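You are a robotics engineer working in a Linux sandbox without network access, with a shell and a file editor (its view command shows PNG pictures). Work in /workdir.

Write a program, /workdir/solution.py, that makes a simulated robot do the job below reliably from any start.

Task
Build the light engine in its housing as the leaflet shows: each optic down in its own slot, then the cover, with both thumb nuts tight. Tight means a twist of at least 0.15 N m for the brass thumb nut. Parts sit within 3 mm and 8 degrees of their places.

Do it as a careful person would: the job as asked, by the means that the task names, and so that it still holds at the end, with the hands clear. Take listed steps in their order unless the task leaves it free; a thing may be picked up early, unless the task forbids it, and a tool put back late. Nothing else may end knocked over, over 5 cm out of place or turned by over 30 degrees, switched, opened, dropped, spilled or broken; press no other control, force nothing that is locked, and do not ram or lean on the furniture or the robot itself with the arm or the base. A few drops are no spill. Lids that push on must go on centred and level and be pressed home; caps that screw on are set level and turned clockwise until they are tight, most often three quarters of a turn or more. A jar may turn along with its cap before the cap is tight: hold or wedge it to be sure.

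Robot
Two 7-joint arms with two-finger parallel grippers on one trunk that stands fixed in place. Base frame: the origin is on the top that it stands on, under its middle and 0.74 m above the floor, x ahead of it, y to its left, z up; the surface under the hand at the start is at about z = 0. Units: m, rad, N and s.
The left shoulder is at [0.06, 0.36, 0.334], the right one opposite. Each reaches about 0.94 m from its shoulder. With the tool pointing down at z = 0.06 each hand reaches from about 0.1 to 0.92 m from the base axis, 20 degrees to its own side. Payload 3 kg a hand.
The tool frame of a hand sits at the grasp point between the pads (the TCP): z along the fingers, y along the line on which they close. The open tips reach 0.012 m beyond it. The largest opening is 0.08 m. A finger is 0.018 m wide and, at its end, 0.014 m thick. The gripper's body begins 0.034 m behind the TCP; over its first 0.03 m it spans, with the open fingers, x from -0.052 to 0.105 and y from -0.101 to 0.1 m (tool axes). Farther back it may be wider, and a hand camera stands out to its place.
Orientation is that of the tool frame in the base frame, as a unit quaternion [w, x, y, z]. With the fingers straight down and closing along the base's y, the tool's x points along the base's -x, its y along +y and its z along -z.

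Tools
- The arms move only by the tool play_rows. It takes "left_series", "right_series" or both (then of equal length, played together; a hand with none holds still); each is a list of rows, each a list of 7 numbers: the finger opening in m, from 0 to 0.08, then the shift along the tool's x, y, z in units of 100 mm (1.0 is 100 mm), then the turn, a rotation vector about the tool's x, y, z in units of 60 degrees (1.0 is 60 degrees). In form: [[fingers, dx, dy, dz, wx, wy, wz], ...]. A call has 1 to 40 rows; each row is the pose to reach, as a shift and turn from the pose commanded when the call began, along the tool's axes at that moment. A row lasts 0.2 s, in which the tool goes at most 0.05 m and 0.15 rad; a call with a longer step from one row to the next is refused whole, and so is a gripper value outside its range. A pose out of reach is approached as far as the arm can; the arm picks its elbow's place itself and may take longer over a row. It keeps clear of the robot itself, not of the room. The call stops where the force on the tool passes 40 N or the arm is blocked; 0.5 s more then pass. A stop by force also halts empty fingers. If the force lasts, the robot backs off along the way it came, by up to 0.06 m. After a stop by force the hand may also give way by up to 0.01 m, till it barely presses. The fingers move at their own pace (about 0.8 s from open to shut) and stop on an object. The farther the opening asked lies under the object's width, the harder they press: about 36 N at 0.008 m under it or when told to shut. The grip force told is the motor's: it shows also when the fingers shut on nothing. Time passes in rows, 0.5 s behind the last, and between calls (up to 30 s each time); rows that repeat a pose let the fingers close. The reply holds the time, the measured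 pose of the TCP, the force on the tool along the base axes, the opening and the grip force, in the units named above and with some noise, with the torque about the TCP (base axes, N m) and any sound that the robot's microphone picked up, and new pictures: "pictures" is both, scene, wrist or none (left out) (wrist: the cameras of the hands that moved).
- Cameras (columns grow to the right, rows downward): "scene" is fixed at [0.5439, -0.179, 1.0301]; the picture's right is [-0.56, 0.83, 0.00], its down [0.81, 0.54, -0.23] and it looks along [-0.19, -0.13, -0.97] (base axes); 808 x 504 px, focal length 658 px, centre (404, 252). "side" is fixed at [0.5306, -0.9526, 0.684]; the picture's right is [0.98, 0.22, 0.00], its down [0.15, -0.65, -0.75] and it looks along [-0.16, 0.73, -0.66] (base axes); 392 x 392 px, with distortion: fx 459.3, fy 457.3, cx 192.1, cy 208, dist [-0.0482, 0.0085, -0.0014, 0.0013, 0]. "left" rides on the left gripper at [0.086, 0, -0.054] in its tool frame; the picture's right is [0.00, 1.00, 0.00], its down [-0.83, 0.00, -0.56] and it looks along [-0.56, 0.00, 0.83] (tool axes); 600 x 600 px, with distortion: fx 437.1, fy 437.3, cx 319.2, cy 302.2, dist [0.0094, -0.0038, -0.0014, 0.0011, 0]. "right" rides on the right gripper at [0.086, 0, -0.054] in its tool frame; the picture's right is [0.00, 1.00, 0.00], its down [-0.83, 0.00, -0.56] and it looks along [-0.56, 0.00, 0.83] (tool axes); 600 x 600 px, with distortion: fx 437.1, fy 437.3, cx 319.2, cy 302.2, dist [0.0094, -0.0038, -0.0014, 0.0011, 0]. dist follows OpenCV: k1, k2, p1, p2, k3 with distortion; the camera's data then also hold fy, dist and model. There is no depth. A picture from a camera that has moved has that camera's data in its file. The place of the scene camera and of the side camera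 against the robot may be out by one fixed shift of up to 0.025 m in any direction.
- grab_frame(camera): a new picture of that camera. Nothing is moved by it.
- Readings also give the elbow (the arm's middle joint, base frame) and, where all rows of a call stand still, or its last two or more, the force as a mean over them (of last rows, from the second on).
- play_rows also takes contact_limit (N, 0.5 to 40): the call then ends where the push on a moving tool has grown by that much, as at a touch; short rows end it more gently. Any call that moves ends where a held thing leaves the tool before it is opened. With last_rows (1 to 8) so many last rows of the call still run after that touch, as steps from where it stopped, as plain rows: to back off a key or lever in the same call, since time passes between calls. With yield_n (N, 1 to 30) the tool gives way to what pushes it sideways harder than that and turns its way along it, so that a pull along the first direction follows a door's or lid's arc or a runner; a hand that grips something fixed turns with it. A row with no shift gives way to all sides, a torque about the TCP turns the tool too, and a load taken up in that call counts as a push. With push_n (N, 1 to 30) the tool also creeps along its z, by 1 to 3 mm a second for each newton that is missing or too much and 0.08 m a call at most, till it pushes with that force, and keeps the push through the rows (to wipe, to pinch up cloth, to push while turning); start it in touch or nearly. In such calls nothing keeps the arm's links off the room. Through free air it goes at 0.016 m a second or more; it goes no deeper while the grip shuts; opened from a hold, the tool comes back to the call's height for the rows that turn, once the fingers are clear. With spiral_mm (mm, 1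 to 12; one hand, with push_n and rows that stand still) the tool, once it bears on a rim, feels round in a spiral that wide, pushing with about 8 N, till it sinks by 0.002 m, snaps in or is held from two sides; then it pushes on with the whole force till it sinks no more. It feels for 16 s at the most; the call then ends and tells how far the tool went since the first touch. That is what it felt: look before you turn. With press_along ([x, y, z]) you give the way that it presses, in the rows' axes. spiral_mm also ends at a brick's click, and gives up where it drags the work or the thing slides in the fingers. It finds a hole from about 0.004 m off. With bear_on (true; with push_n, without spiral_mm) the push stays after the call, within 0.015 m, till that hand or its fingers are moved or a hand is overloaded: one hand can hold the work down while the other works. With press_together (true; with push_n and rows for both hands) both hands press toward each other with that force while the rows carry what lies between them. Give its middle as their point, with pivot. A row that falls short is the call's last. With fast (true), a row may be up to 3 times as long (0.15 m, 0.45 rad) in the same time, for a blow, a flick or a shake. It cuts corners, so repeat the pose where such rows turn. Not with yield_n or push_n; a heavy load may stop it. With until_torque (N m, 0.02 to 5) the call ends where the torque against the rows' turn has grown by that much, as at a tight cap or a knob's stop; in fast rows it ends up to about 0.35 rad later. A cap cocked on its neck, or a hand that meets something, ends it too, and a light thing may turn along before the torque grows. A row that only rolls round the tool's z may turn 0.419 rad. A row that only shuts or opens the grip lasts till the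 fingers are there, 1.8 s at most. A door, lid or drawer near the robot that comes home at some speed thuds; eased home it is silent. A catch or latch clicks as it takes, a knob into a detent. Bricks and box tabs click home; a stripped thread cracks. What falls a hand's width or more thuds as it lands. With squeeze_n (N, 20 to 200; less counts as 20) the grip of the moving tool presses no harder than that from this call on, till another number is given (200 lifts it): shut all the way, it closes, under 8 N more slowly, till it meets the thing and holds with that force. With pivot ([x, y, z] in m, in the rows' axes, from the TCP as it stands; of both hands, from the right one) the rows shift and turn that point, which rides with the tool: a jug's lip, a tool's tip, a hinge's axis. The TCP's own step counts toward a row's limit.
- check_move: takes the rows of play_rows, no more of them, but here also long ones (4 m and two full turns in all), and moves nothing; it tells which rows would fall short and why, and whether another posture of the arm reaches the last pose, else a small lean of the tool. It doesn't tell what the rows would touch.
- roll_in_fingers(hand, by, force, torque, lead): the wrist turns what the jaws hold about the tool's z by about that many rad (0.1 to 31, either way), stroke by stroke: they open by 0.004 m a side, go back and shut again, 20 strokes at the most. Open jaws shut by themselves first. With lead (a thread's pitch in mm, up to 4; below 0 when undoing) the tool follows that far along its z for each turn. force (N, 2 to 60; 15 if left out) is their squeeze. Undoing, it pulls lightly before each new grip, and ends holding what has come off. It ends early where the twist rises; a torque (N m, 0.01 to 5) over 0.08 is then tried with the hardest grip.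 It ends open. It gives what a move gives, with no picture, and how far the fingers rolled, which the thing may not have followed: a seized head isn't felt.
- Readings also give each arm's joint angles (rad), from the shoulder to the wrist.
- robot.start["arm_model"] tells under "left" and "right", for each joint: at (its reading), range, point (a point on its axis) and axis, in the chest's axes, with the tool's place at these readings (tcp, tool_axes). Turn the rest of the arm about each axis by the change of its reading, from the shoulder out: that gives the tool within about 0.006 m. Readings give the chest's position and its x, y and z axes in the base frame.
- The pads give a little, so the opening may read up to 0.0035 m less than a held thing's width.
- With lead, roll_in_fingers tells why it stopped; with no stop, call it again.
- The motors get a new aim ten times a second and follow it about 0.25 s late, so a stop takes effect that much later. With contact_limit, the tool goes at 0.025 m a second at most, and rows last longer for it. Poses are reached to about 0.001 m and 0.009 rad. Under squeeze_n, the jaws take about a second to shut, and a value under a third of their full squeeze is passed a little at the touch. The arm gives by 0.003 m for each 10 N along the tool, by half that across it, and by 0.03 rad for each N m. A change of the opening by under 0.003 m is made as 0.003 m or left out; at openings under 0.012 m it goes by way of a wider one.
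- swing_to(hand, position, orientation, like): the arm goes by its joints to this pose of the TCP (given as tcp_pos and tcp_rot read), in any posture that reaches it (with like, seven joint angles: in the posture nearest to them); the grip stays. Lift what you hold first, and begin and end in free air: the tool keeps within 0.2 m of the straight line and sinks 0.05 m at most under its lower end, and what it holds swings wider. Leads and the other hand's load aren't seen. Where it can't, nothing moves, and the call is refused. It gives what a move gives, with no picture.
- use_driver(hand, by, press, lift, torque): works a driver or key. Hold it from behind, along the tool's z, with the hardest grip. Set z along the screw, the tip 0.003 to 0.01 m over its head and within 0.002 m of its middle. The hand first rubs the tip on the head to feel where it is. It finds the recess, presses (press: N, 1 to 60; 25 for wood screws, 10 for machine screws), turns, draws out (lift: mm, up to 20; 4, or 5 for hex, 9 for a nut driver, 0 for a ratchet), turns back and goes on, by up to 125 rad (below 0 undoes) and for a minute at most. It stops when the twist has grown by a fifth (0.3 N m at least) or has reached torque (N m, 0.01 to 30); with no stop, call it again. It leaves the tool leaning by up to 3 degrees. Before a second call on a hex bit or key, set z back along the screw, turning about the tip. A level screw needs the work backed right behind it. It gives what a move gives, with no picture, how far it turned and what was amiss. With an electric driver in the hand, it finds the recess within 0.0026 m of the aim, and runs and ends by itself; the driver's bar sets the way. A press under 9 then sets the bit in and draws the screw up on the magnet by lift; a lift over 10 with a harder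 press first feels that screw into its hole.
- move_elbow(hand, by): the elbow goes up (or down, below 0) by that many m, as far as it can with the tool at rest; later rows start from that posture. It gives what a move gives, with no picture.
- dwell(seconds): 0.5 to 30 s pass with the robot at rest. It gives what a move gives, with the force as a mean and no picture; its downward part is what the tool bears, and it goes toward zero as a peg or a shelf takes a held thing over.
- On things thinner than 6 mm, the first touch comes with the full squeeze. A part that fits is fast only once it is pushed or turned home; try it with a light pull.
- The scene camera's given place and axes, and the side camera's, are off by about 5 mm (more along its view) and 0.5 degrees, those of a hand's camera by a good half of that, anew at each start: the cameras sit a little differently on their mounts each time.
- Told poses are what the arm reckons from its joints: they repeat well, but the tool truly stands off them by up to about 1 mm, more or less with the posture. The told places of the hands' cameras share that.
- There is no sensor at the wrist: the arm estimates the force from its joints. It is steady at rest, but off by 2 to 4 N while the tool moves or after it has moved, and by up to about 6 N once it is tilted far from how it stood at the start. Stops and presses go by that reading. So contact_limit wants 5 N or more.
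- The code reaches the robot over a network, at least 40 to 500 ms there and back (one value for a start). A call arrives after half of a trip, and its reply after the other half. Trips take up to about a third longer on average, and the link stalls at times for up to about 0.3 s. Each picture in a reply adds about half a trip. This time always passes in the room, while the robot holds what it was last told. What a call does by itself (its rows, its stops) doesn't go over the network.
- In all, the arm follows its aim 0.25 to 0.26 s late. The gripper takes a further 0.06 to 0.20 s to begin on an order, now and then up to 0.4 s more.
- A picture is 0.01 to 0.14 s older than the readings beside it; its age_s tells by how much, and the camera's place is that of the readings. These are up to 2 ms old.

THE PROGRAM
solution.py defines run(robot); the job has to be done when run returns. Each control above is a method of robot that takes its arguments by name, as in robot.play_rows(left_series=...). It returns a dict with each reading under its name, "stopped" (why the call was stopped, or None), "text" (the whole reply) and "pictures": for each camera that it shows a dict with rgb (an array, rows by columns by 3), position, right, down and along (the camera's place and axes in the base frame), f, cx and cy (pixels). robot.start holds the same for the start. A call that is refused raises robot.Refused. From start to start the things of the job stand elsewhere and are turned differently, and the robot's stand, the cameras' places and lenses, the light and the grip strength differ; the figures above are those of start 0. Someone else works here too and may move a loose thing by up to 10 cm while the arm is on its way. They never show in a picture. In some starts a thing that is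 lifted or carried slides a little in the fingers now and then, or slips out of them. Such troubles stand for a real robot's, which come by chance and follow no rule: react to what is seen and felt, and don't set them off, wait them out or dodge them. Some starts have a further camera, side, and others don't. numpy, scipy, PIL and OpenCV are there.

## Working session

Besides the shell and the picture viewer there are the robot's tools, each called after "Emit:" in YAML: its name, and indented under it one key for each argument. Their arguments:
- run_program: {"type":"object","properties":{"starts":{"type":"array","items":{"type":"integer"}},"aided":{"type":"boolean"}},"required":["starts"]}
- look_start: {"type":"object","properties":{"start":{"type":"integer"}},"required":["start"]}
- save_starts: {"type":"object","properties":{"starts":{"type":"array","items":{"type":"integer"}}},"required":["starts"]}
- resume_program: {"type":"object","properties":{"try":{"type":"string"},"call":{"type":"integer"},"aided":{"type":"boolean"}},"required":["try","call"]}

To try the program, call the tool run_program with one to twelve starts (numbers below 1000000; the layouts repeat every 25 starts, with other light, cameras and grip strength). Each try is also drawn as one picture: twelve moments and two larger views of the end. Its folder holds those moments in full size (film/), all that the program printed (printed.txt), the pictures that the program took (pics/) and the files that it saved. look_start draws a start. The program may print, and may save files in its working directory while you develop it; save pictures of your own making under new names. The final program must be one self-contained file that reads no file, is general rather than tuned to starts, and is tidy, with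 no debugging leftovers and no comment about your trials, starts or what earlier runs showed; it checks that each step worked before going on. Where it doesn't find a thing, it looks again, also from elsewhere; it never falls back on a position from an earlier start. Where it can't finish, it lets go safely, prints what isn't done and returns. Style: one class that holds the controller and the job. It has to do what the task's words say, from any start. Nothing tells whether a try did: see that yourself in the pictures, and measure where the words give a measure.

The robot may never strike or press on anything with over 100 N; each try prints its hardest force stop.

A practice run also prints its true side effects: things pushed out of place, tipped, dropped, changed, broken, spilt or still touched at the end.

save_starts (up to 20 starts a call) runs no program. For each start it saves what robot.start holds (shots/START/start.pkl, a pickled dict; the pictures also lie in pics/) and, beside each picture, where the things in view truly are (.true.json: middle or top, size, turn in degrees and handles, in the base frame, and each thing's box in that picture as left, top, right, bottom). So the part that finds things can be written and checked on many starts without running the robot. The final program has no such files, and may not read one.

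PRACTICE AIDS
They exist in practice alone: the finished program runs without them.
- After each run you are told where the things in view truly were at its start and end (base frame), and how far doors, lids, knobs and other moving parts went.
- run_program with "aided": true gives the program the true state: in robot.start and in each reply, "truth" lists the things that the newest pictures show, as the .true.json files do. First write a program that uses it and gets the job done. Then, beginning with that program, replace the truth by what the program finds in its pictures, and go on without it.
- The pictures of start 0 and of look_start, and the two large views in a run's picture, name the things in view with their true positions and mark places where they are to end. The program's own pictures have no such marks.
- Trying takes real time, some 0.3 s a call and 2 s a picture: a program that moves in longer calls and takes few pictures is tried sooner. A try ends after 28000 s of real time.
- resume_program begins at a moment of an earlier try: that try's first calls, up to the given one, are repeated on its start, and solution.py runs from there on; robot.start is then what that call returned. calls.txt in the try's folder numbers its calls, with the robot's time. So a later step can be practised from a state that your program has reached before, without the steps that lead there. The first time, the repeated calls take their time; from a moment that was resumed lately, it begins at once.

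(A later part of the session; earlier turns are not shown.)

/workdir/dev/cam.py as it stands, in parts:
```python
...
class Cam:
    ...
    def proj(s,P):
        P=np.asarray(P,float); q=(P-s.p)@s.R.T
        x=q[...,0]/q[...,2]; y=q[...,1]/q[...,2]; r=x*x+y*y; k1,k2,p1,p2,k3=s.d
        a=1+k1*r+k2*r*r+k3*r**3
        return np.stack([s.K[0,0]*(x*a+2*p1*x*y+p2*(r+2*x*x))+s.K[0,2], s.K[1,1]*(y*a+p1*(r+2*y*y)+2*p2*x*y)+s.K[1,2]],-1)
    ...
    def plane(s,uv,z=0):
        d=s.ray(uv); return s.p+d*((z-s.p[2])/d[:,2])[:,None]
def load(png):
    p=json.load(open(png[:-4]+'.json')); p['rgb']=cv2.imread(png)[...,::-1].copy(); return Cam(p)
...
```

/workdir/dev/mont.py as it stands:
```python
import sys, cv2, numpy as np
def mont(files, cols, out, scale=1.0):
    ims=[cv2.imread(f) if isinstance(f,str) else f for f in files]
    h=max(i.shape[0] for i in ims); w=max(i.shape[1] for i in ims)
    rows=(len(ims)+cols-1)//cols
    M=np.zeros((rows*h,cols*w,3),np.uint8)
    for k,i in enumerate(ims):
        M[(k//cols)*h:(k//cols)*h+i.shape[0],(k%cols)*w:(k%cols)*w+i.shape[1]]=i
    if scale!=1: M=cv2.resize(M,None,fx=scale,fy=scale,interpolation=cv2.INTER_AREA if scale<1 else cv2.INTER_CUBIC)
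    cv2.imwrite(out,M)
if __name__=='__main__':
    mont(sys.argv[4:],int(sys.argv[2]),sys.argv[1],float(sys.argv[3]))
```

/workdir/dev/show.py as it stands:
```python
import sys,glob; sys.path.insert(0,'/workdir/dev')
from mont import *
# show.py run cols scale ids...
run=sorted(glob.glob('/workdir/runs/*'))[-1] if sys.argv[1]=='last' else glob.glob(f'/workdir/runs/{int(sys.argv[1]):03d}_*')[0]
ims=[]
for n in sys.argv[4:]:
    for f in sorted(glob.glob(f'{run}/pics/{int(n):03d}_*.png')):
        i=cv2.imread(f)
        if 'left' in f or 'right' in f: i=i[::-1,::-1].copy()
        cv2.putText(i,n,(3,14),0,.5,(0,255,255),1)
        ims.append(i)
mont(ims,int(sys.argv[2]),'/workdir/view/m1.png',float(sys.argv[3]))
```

```bash
cd /workdir; d=$(ls -d runs/* | tail -1); ls $d/pics | grep png | tr '\n' ' '; grep STOP $d/printed.txt
```

```text
000_left.png 000_right.png 000_scene.png 000_side.png 003_right.png 006_right.png 008_right.png 011_right.png 013_right.png 015_right.png 018_right.png 020_right.png 022_right.png 025_right.png 027_right.png 030_right.png 032_right.png 035_right.png 037_right.png 040_right.png 042_right.png 045_right.png 047_right.png 050_right.png 052_right.png 054_right.png 057_right.png 059_right.png 061_right.png 064_right.png 066_right.png 068_right.png 071_right.png 074_right.png 076_right.png 079_right.png 081_right.png 084_right.png 086_right.png 089_right.png 091_right.png 094_right.png 096_right.png 099_right.png 101_right.png 104_right.png 106_right.png 108_right.png 111_right.png 
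```

```bash
cd /workdir; python3 dev/show.py 5 3 1.05 25 27 35 40 42 47; cp view/m1.png view/m2.png;  python3 dev/show.py 5 3 1.05 52 59 61 64 68 71
```

```text
(no output)
```

View /workdir/view/m2.png

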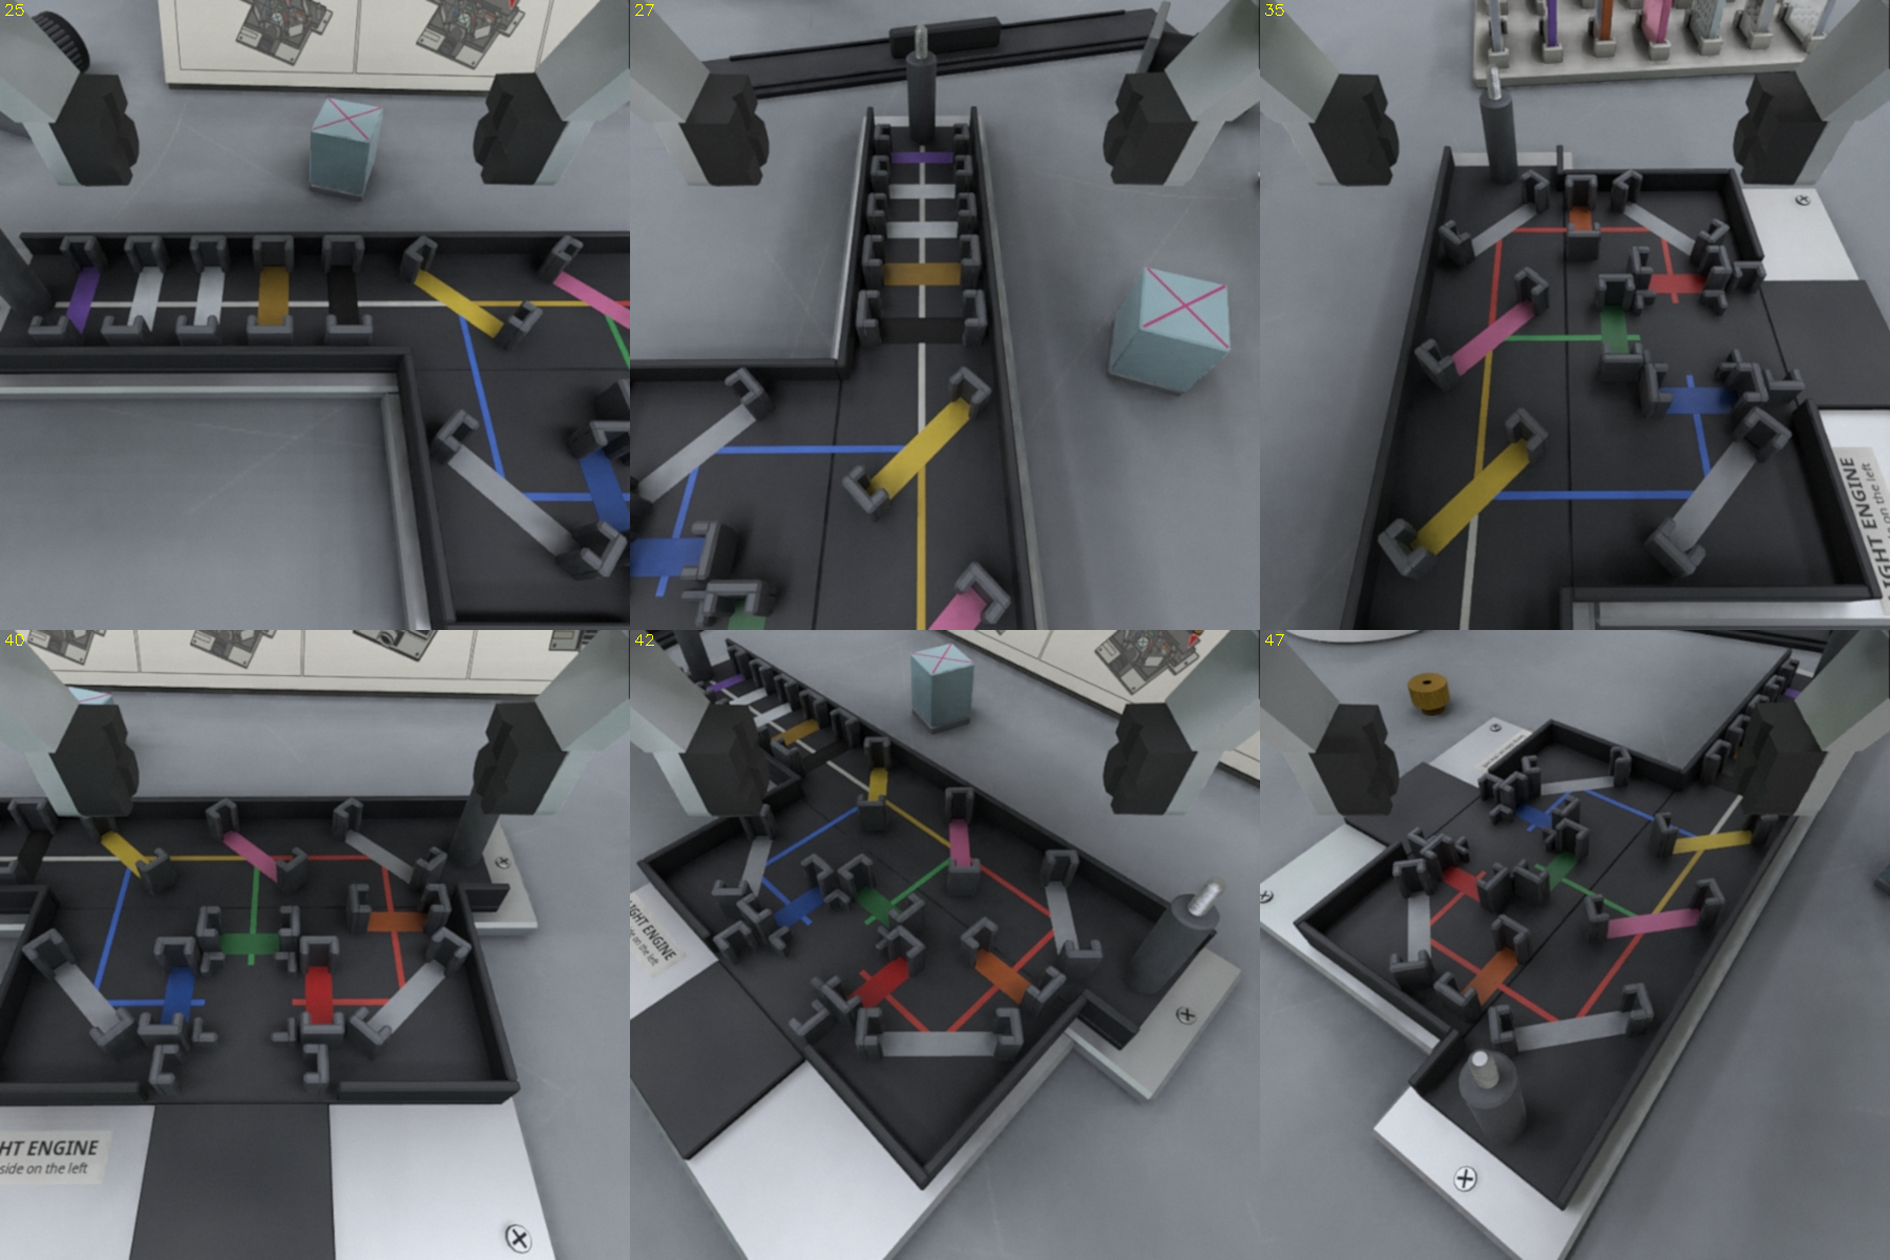

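View /workdir/view/m1.png

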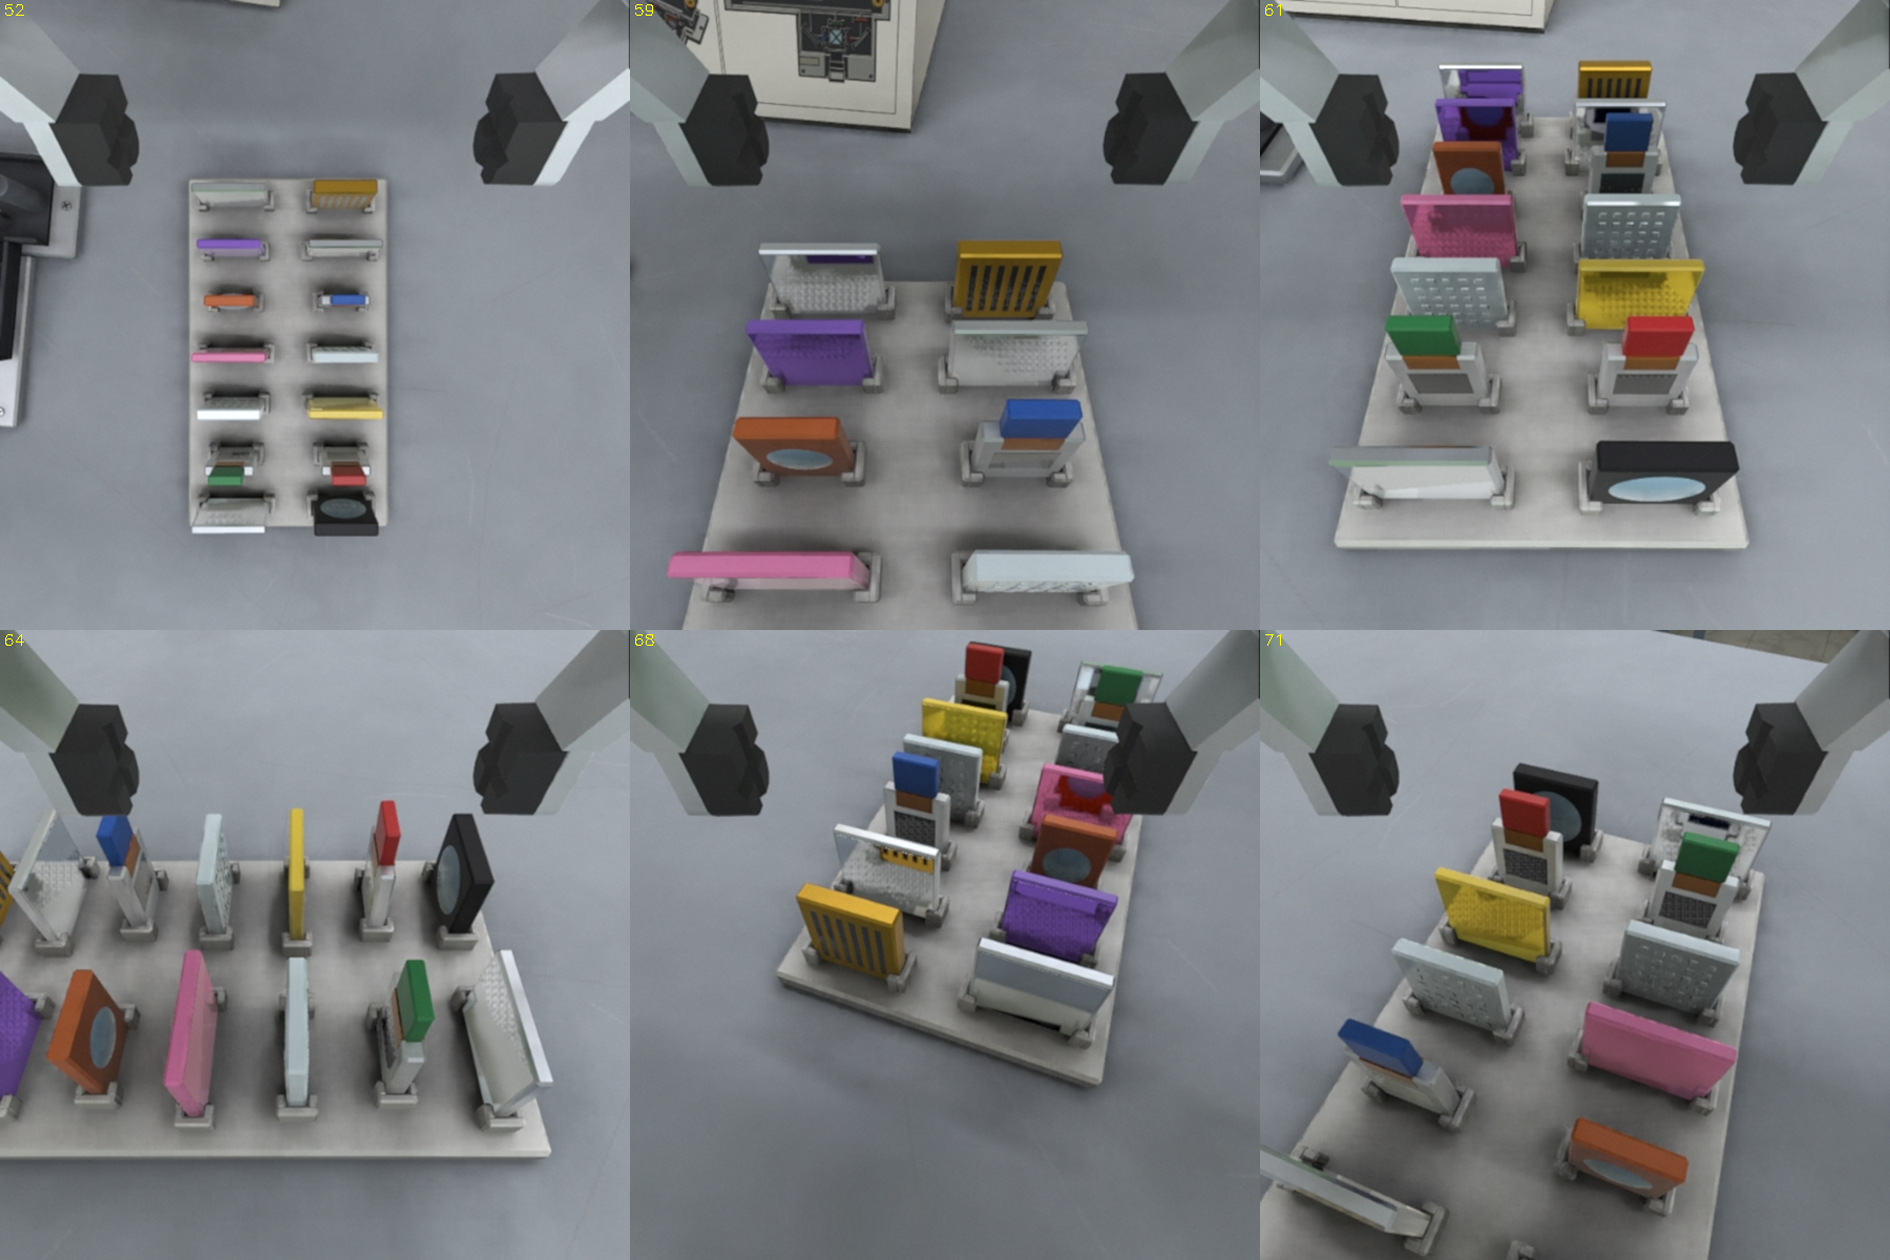

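```bash
cd /workdir; python3 dev/show.py 5 3 1.0 86 99 101 104 106 111
```

```text
(no output)
```

View /workdir/view/m1.png

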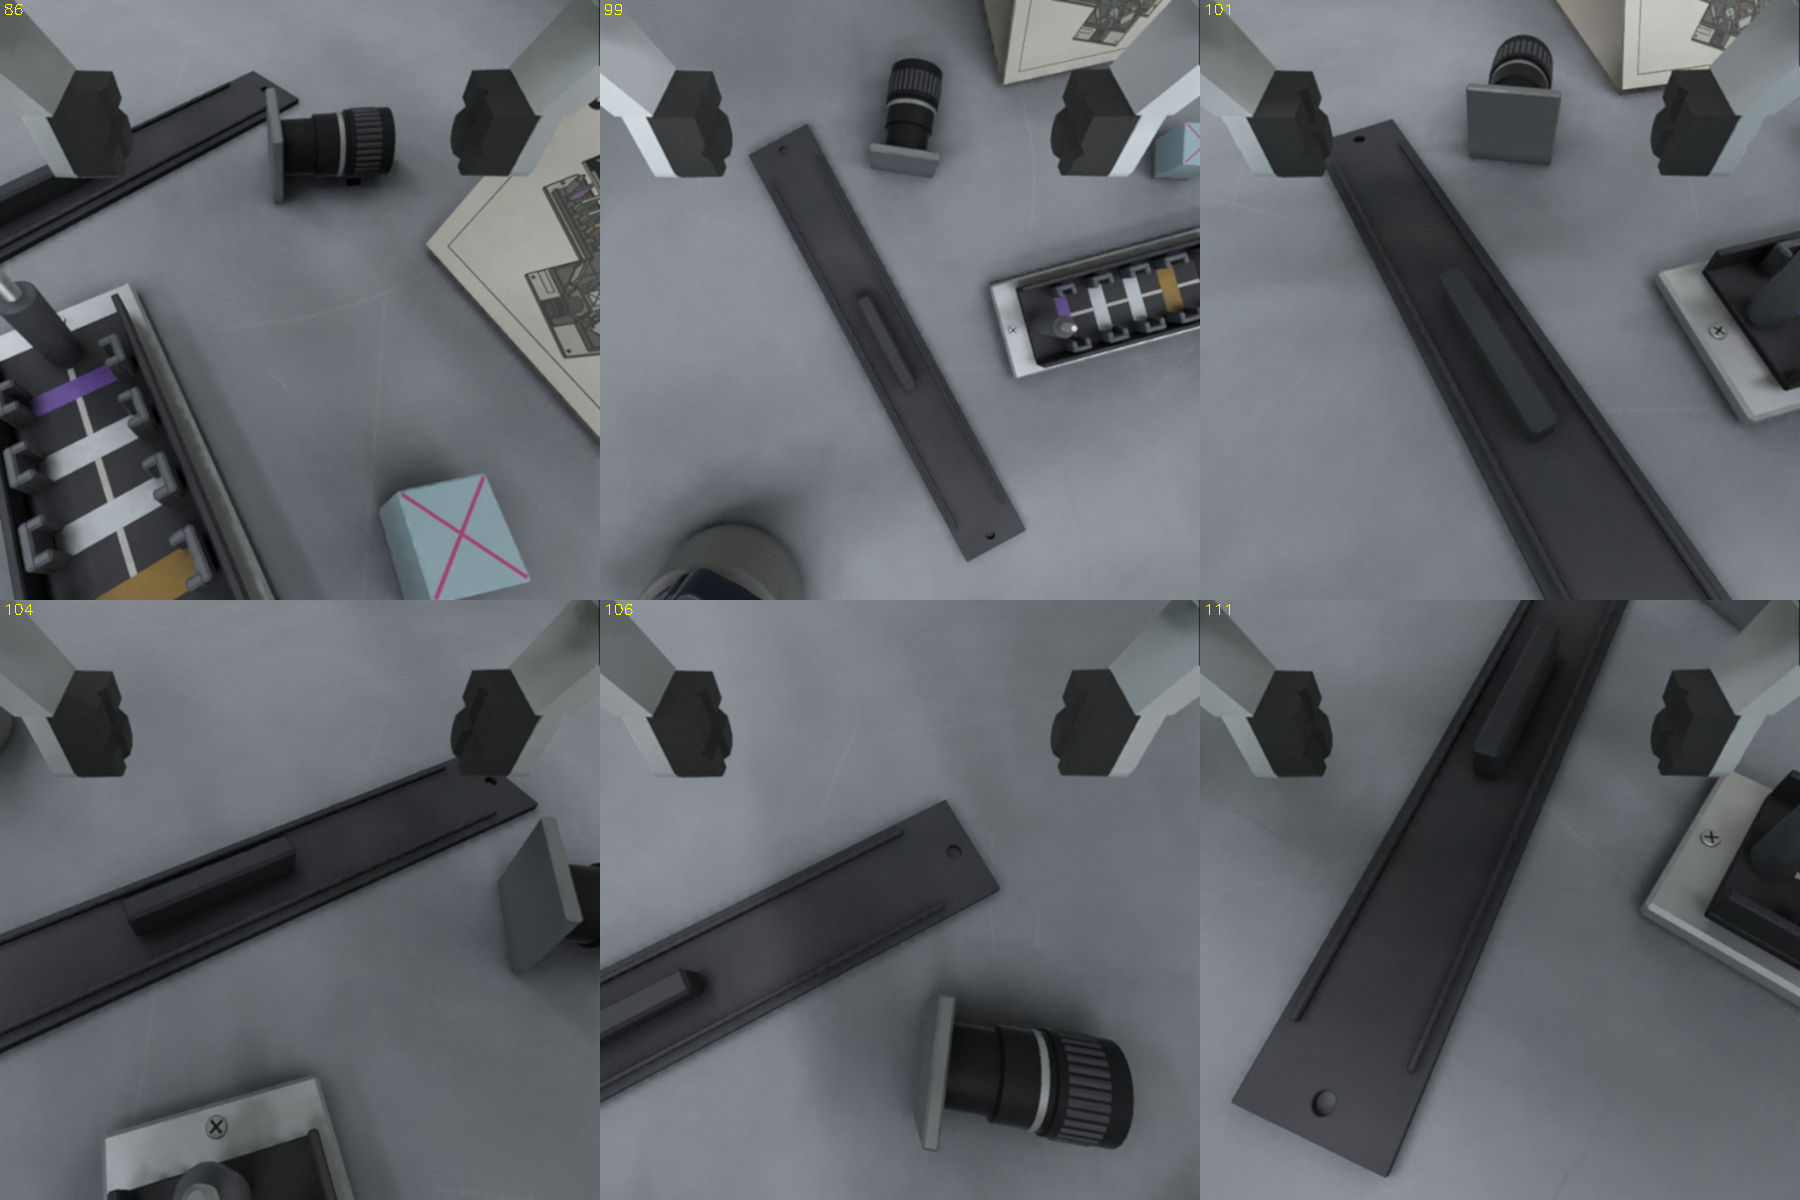

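```bash
cd /workdir; cat > dev/cal0.py <<'E'
from cam import *
from scipy.spatial.transform import Rotation as Rot
from scipy.optimize import least_squares
import copy
np.set_printoptions(precision=3,suppress=True,linewidth=150)
D='/workdir/runs/005_start6/pics/'
ids=[3,6,8,11,13,15,18,20,22,25,27,30,32,35,37,40,42,45,47,50]
def Rz(a): return Rot.from_euler('z',a).as_matrix()
def fix(c,x):
    d=copy.copy(c); d.p=c.p+c.R.T@x[:3]*1e-3; d.R=Rot.from_rotvec(x[3:6]*1e-3).as_matrix().T@c.R; return d
def lines(a,b,z):
    L=[((-205,b),(-a-9,b)),((-a+9,b),(-9,b)),((9,b),(a-9,b)),((-a,9),(-a,b-9)),((0,33),(0,b-9)),((a,9),(a,28)),((a,42),(a,b-9)),((-a+9,0),(-32,0)),((32,0),(a-9,0))]
    P=[];T=[]
    for k,(p,q) in enumerate(L):
        p=np.array([*p,z]);q=np.array([*q,z])
        for t in np.linspace(0,1,50 if k==0 else 12):
            r=p+t*(q-p); r0=-205+t*141
            if k==0 and min(abs(r0-np.array([-99,-126,-150.5,-175,-199.5])))<7.5: continue
            P.append(r);T.append((q-p)/np.linalg.norm(q-p))
    return np.array(P)*1e-3,np.array(T)
def world(x):
    P,T=lines(*x[9:12]); R=Rz(np.radians(x[8])); return P@R.T+[x[6]*1e-3,x[7]*1e-3,0],T@R.T
if __name__=='__main__':
    cams=[load(D+f'{i:03d}_right.png') for i in ids]
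    c=cams[15]; o=c.plane([[599-251/1.05,599-(1002-630)/1.05]],.008)[0]; print(o)
    x=np.array([0,0,0,0,0,0,o[0]*1e3,o[1]*1e3,-45,55,70,8.])
    for rad in (14,10,5,3,2,2):
        obs=[]
        for c in cams:
            d=fix(c,x); P,T=world(x); u=d.proj(P); t=d.proj(P+T*1e-3)-u; t/=np.linalg.norm(t,axis=1)[:,None]; n=t[:,::-1]*[1,-1]
            s=np.arange(-rad-6,rad+6.01,.25); g=(u[:,None]+s[None,:,None]*n[:,None]).astype(np.float32)
            im=cv2.GaussianBlur(c.rgb.astype(np.float32).sum(2)/3,(0,0),1.3)
            pr=cv2.remap(im,g[...,0],g[...,1],cv2.INTER_CUBIC)
            pr=cv2.GaussianBlur(pr,(25,1),4)
            r=pr[:,24:-24]-np.maximum(pr[:,:-48],pr[:,48:]); k=pr[:,24:-24].argmax(1); i=np.arange(len(k))
            a,b,e=pr[i,k+23],pr[i,k+24],pr[i,k+25]
            off=s[k+24]+.25*.5*(a-e)/(a-2*b+e-1e-9)
            ok=(r[i,k]>10)&(k>0)&(k<r.shape[1]-1)&(u>15).all(1)&(u<585).all(1)&(np.maximum(pr[i,k],pr[i,k+48])<80)
            obs.append((ok,u+off[:,None]*n,n))
        def res(x,sp=False):
            P,T=world(x); r=[((fix(c,x).proj(P)-m)*n).sum(1)[ok] for c,(ok,m,n) in zip(cams,obs)]
            return r if sp else np.concatenate(r)
        x=least_squares(res,x,loss='cauchy',f_scale=rad/6).x
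        print(x,np.median(abs(res(x))),len(res(x)))
    print([round(float(np.median(abs(r))),2) for r in res(x,True)])
    np.save('/workdir/dev/cal6.npy',x)
E
cd dev; python3 cal0.py
```

```text
[ 0.373 -0.287  0.008]
[   3.341    0.142   -2.869   -1.269    4.917    2.073  368.366 -285.239  -45.032   53.019   67.988   12.087] 0.17671497363745686 1270
[   3.344    0.036   -2.851   -1.54     5.28     2.082  368.267 -285.201  -45.032   52.975   67.971   12.092] 0.17459809894439188 1620
[   3.36     0.033   -2.868   -1.559    5.199    2.019  368.268 -285.206  -45.031   52.979   67.979   12.095] 0.1691525121105454 1701
[   3.371    0.038   -2.885   -1.532    5.133    1.965  368.27  -285.21   -45.029   52.988   67.987   12.099] 0.1660504439966075 1696
[   3.378    0.042   -2.891   -1.51     5.099    1.925  368.273 -285.212  -45.028   52.994   67.99    12.102] 0.16544221829729752 1695
[   3.379    0.043   -2.889   -1.505    5.092    1.936  368.275 -285.213  -45.029   52.994   67.99    12.103] 0.16440570747907116 1697
[0.1, 0.31, 0.06, 0.11, 0.25, 0.15, 0.22, 0.11, 0.39, 0.2, 0.11, 0.15, 0.09, 0.29, 0.1, 0.09, 0.51, 0.15, 0.06, 0.22]
```

```bash
cd /workdir; cat > dev/ortho.py <<'E'
from cal0 import *
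from mont import mont
X=np.load('/workdir/dev/cal6.npy')
def C(i): return fix(load(D+f'{i:03d}_right.png'),X)
H=(np.array([X[6],X[7],0])*1e-3,Rz(np.radians(X[8])))
def local(c,F):
    d=copy.copy(c); d.p=(c.p-F[0])@F[1]*1e3; d.R=c.R@F[1]; return d
def sample(c,G):
    uv=c.proj(G).astype(np.float32); im=cv2.remap(c.rgb,uv[...,0],uv[...,1],cv2.INTER_CUBIC).astype(np.float32)
    bad=(uv<0).any(-1)|(uv>599).any(-1)|((uv[...,1]>420)&((uv[...,0]<152)|(uv[...,0]>465)))|(((G-c.p)@c.R[2])<.6*np.linalg.norm(G-c.p,axis=-1))
    im[bad]=np.nan; return im
def grid(a,b,ax,val,res):
    A,B=np.meshgrid(np.arange(a[0],a[1],res),np.arange(b[1],b[0],-res)); G=[A,B]; G.insert(ax,A*0+val); return np.stack(G,-1)
def deco(im,a,b,res,step=10,gam=.7):
    im=(255*(np.nan_to_num(im).clip(0,255)/255)**gam).astype(np.uint8)[...,::-1].copy()
    us=range(int(np.ceil(a[0]/step))*step,int(a[1]),step); vs=range(int(np.ceil(b[0]/step))*step,int(b[1]),step)
    for u in us:
        cv2.putText(im,str(u),(int((u-a[0])/res)-8,10),0,.33,(0,255,255))
        for v in vs: cv2.drawMarker(im,(round((u-a[0])/res),round((b[1]-v)/res)),(0,255,0),0,5)
    for v in vs: cv2.putText(im,str(v),(0,int((b[1]-v)/res)+3),0,.33,(0,255,255))
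    return im
def sweep(cs,a,b,zs):
    out=[]
    for z in zs:
        S=np.array([sample(c,grid(a,b,2,z,.3)).mean(-1) for c in cs])
        S=np.array([s-cv2.GaussianBlur(s,(0,0),3) for s in S if not np.isnan(s).any()]); out.append((S.mean(0)**2).mean()/(S**2).mean())
    return np.array(out)
if __name__=='__main__':
    cs=[local(C(i),H) for i in ids[1:]]
    zs=np.arange(0,70,.5)
    for name,a,b in (('screw',(92,104),(62,74)),('screw2',(66,78),(-70,-58)),('guide',(30,46),(78,92)),('guide2',(-130,-112),(46,53)),('prismg',(8,17),(-17,-8)),('stud',(81,89),(64,72))):
        o=sweep(cs,a,b,zs); print(name,[(zs[k],round(float(o[k]),2)) for k in range(1,len(zs)-1) if o[k]>o[k-1] and o[k]>o[k+1] and o[k]>.6*o.max()])
    ims=[]
    a,b=(-240,110),(-80,105)
    ims.append(deco(np.nanmedian([sample(c,grid(a,b,2,12.2,.2)) for c in cs],0),a,b,.2))
    ims.append(deco(np.nanmedian([sample(c,grid(a,b,2,7.5,.2)) for c in cs],0),a,b,.2))
    mont(ims,1,'../view/m1.png')
E
cd dev; python3 ortho.py 2>&1 | grep -v Warn
```

```text
  ims.append(deco(np.nanmedian([sample(c,grid(a,b,2,12.2,.2)) for c in cs],0),a,b,.2))
  ims.append(deco(np.nanmedian([sample(c,grid(a,b,2,7.5,.2)) for c in cs],0),a,b,.2))
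screw [(np.float64(9.5), 0.26), (np.float64(52.0), 0.17)]
screw2 [(np.float64(9.5), 0.75)]
guide [(np.float64(26.5), 0.6)]
guide2 [(np.float64(26.5), 0.79)]
prismg [(np.float64(18.5), 0.66)]
stud [(np.float64(50.5), 0.38), (np.float64(53.0), 0.23), (np.float64(63.5), 0.26)]
```

View /workdir/view/m1.png

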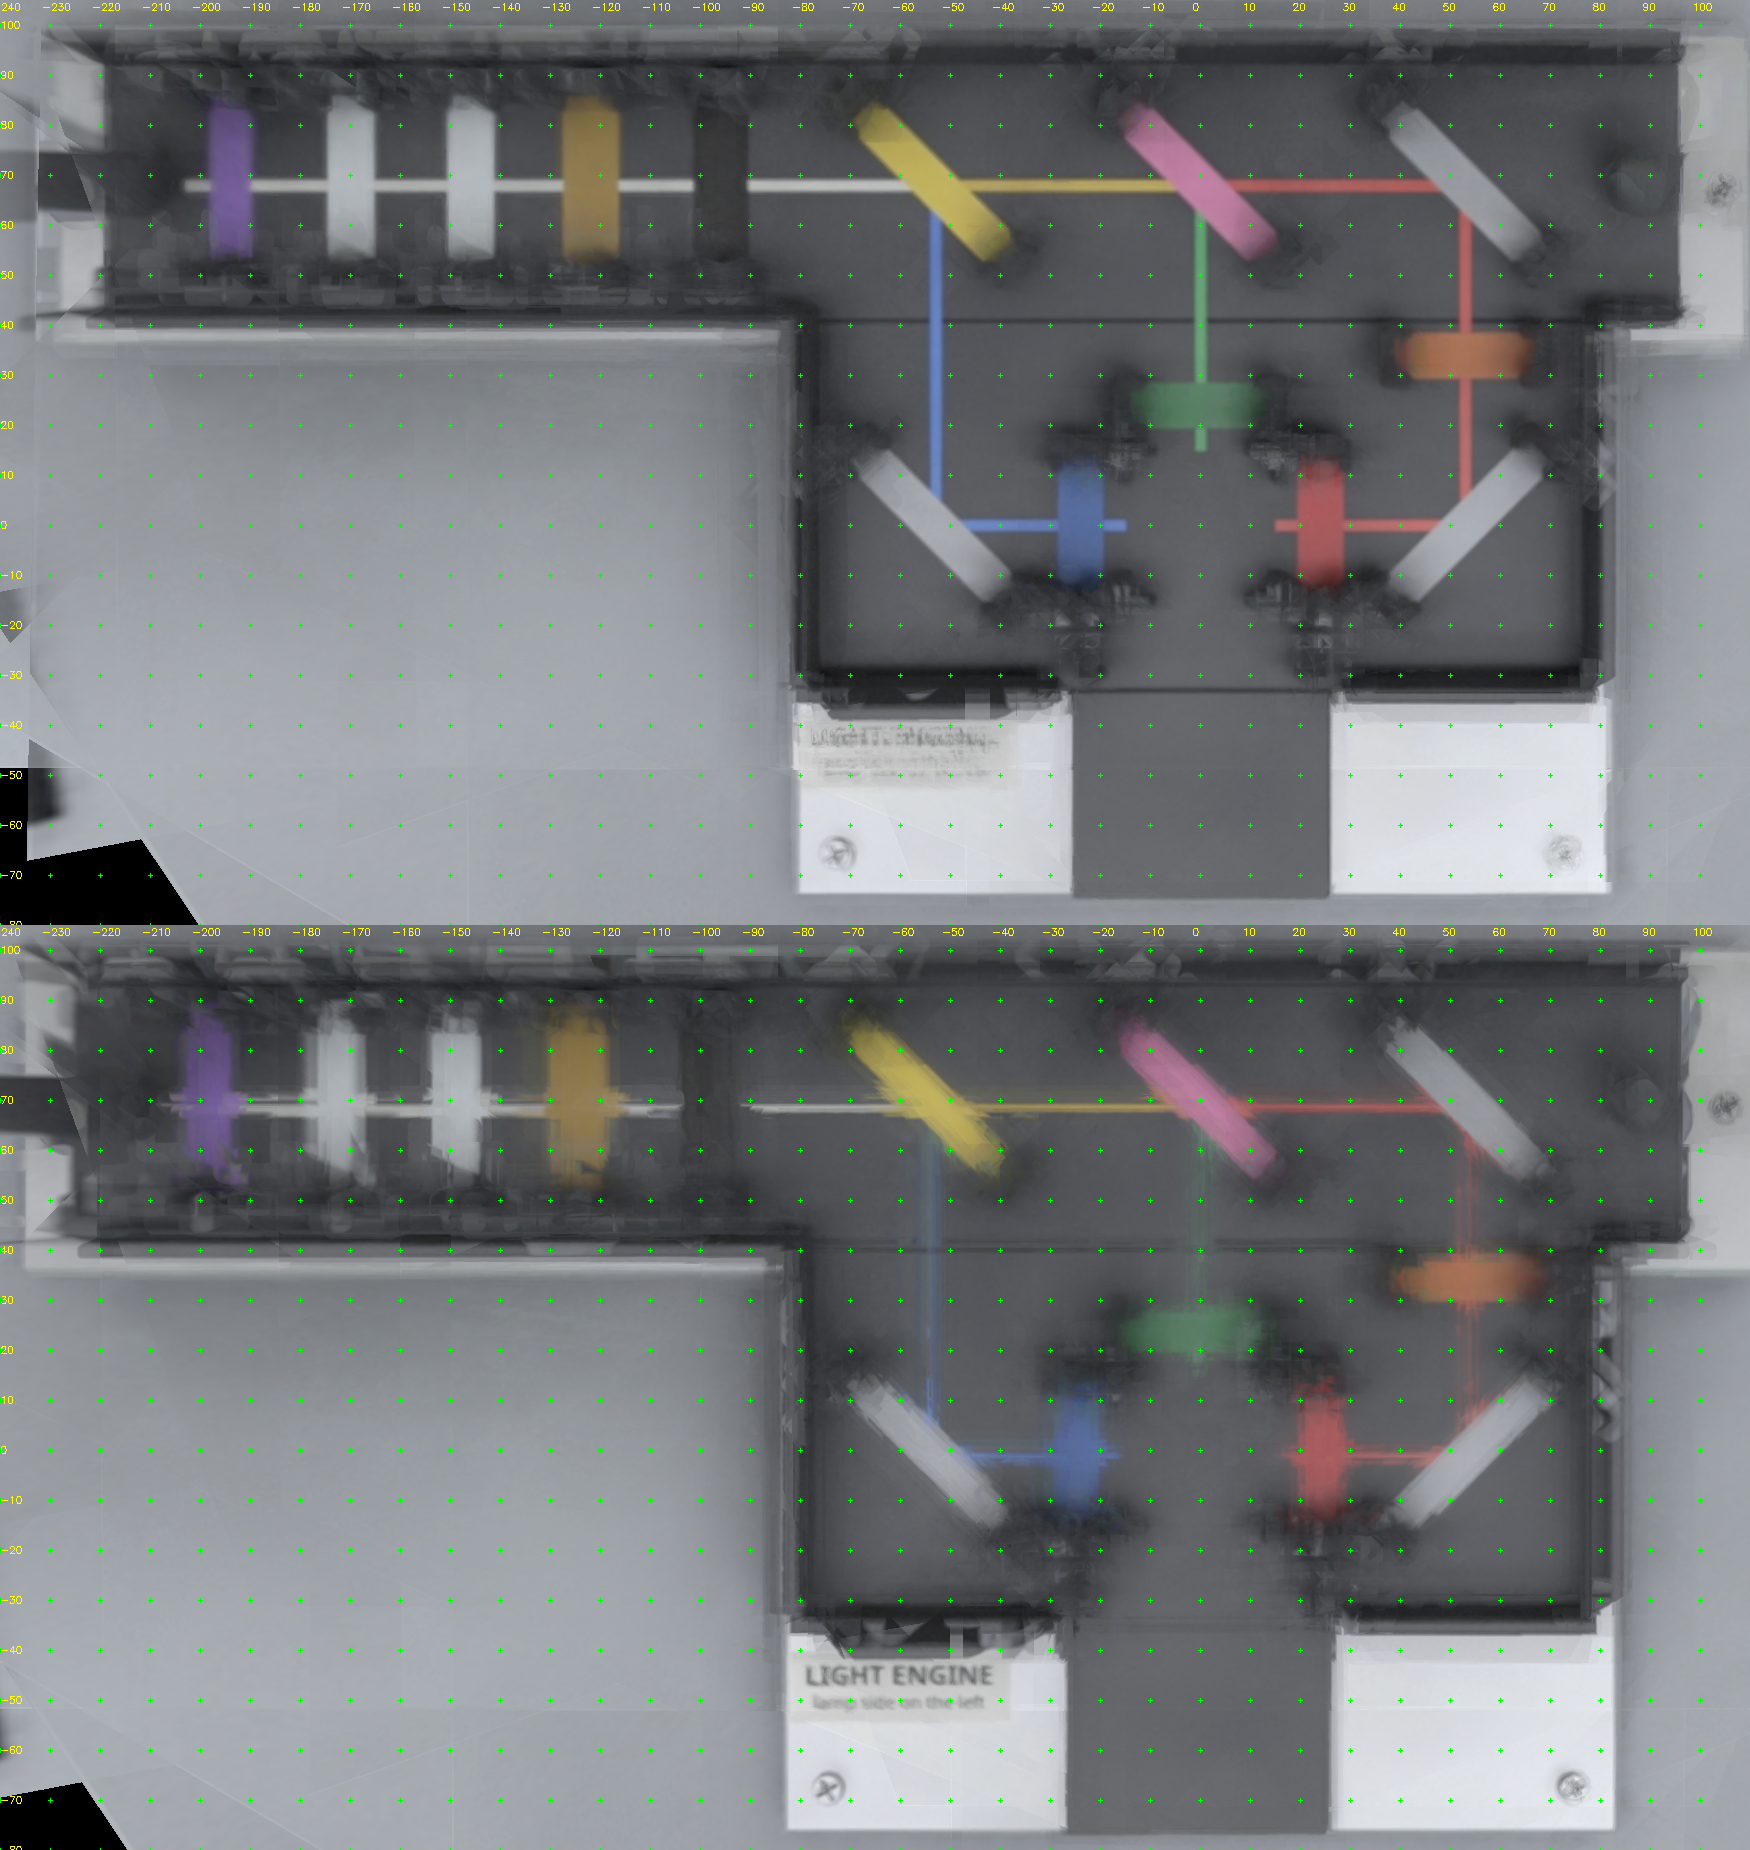

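```bash
cd /workdir/dev; cat > o2.py <<'E'
from ortho import *
import warnings; warnings.simplefilter('ignore')
L=lambda i,F=H:local(C(i),F)
def O(idl,a,b,ax,val,res,F=H,step=5,gam=.6): return deco(np.nanmedian([sample(L(i,F),grid(a,b,ax,val,res)) for i in idl],0),a,b,res,step,gam)
if __name__=='__main__':
    ims=[O([6,8,13,15],(-40,40),(-40,38),2,26,.125),O([20,22,18],(-205,-125),(30,108),2,26,.125),O([6,8,13,15,40],(-20,20),(-20,19),2,18.5,.0625),
     O([35],(48,88),(30,69),0,85,.0625),O([27],(48,88),(30,69),0,-209,.0625),O([11],(65,105),(50,89),2,50.5,.0625)]
    mont(ims,3,'../view/m1.png')
    f=lambda x,y,c,r:(599-(x-630*c)/1.05,599-(y-630*r)/1.05)
    print(tri([(L(42),f(1218,885,1,1)),(L(47),f(1479.5,1058.5,2,1)),(L(35),f(1494,72,2,0))]))
E
python3 o2.py
```

```text
(array([86.812, 67.499, 61.03 ]), [array([ 2.7, -1. ]), array([ 0.2, -0.9]), array([0.8, 1.5])])
```

View /workdir/view/m1.png

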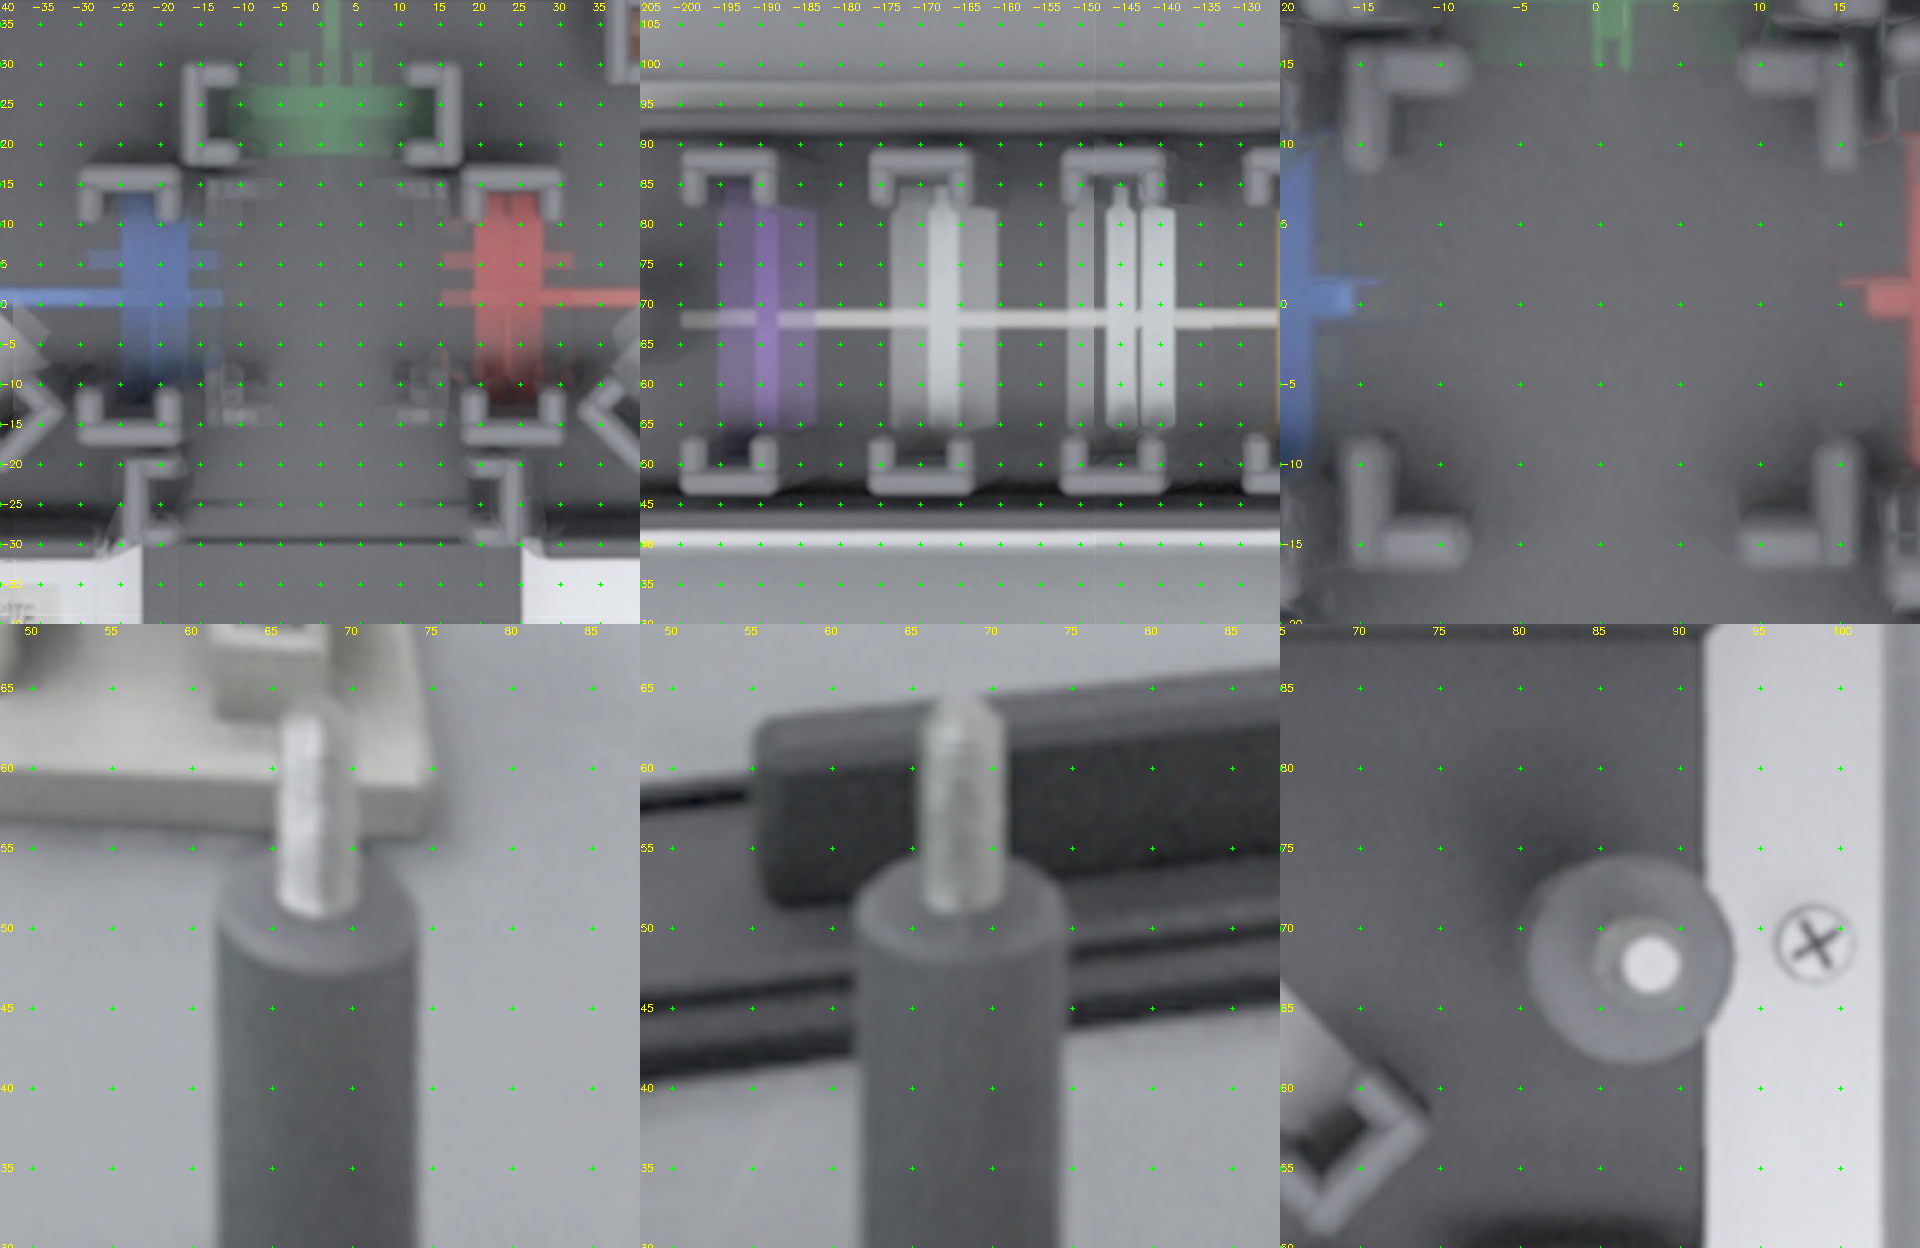

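```bash
cd /workdir/dev; cat > o3.py <<'E'
from o2 import *
f=lambda x,y:(599-x%600,599-y%600)
a=tri([(C(99),f(783,150)),(C(106),f(954,852)),(C(101),f(1359,139)),(C(104),f(490,781))]); b=tri([(C(99),f(990.5,535)),(C(111),f(1324,1103))])
print(a,b,np.linalg.norm(a[0]-b[0]))
d=a[0]-b[0]; FC=((a[0]+b[0])/2*[1,1,0],Rz(np.arctan2(d[1],d[0])))
FO=(np.array([.340,.054,0]),Rz(np.radians(111)))
FR=(np.array([.5388,-.4748,0]),Rz(np.radians(-40)))
print(tri([(L(99,FC),f(807,124)),(L(106,FC),f(946,800)),(L(101,FC),f(1393,119))]))
print(tri([(L(99,FC),f(968,561)),(L(111,FC),f(1388,1177))]))
g=lambda x,y:(599-x%630/1.05,599-y%630/1.05)
n=C(47).plane([g(1428,682)],.016)[0]; print(n); FN=(np.array([n[0],n[1],0]),Rz(np.radians(195)))
ims=[O([104],(-40,40),(-15,35),1,-4,.125,FC),O([99],(-40,40),(-25,25),2,15,.125,FC),O([108,111],(-170,-90),(-25,25),2,3,.125,FC),
 O([86],(-40,40),(-5,45),0,0,.125,FO),O([106],(-40,40),(-25,25),2,20,.125,(FO[0],Rz(np.radians(201)))),O([101],(-40,40),(-5,45),1,30.5,.125,FO),
 O([52],(-80,80),(-125,125),2,8,.25,FR,10).transpose(1,0,2)[120:520,180:820]*0+0,O([61],(-70,10),(10,60),1,-67,.125,FR),O([47],(-40,40),(-15,35),0,0,.125,FN)]
ims[6]=O([52],(-128,128),(-80,80),2,8,.4,(FR[0],Rz(np.radians(50))),20)
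mont(ims,3,'../view/m1.png')
E
python3 o3.py
```

```text
(array([0.284, 0.121, 0.004]), [array([ 0. , -0.5]), array([0. , 0.3]), array([-0.2, -0.3]), array([-0.9,  0.2])]) (array([ 0.127, -0.132,  0.005]), [array([ 0., -0.]), array([-0.1,  0. ])]) 0.2978424729160896
(array([139.162,  -9.701,  32.726]), [array([ 13.4, -16.9]), array([-10.9, -58.4]), array([22.1, 26.3])])
(array([-159.656,    0.241,   -2.562]), [array([-26.9,  17.8]), array([76.4, 33.2])])
[ 0.227 -0.315  0.016]
```

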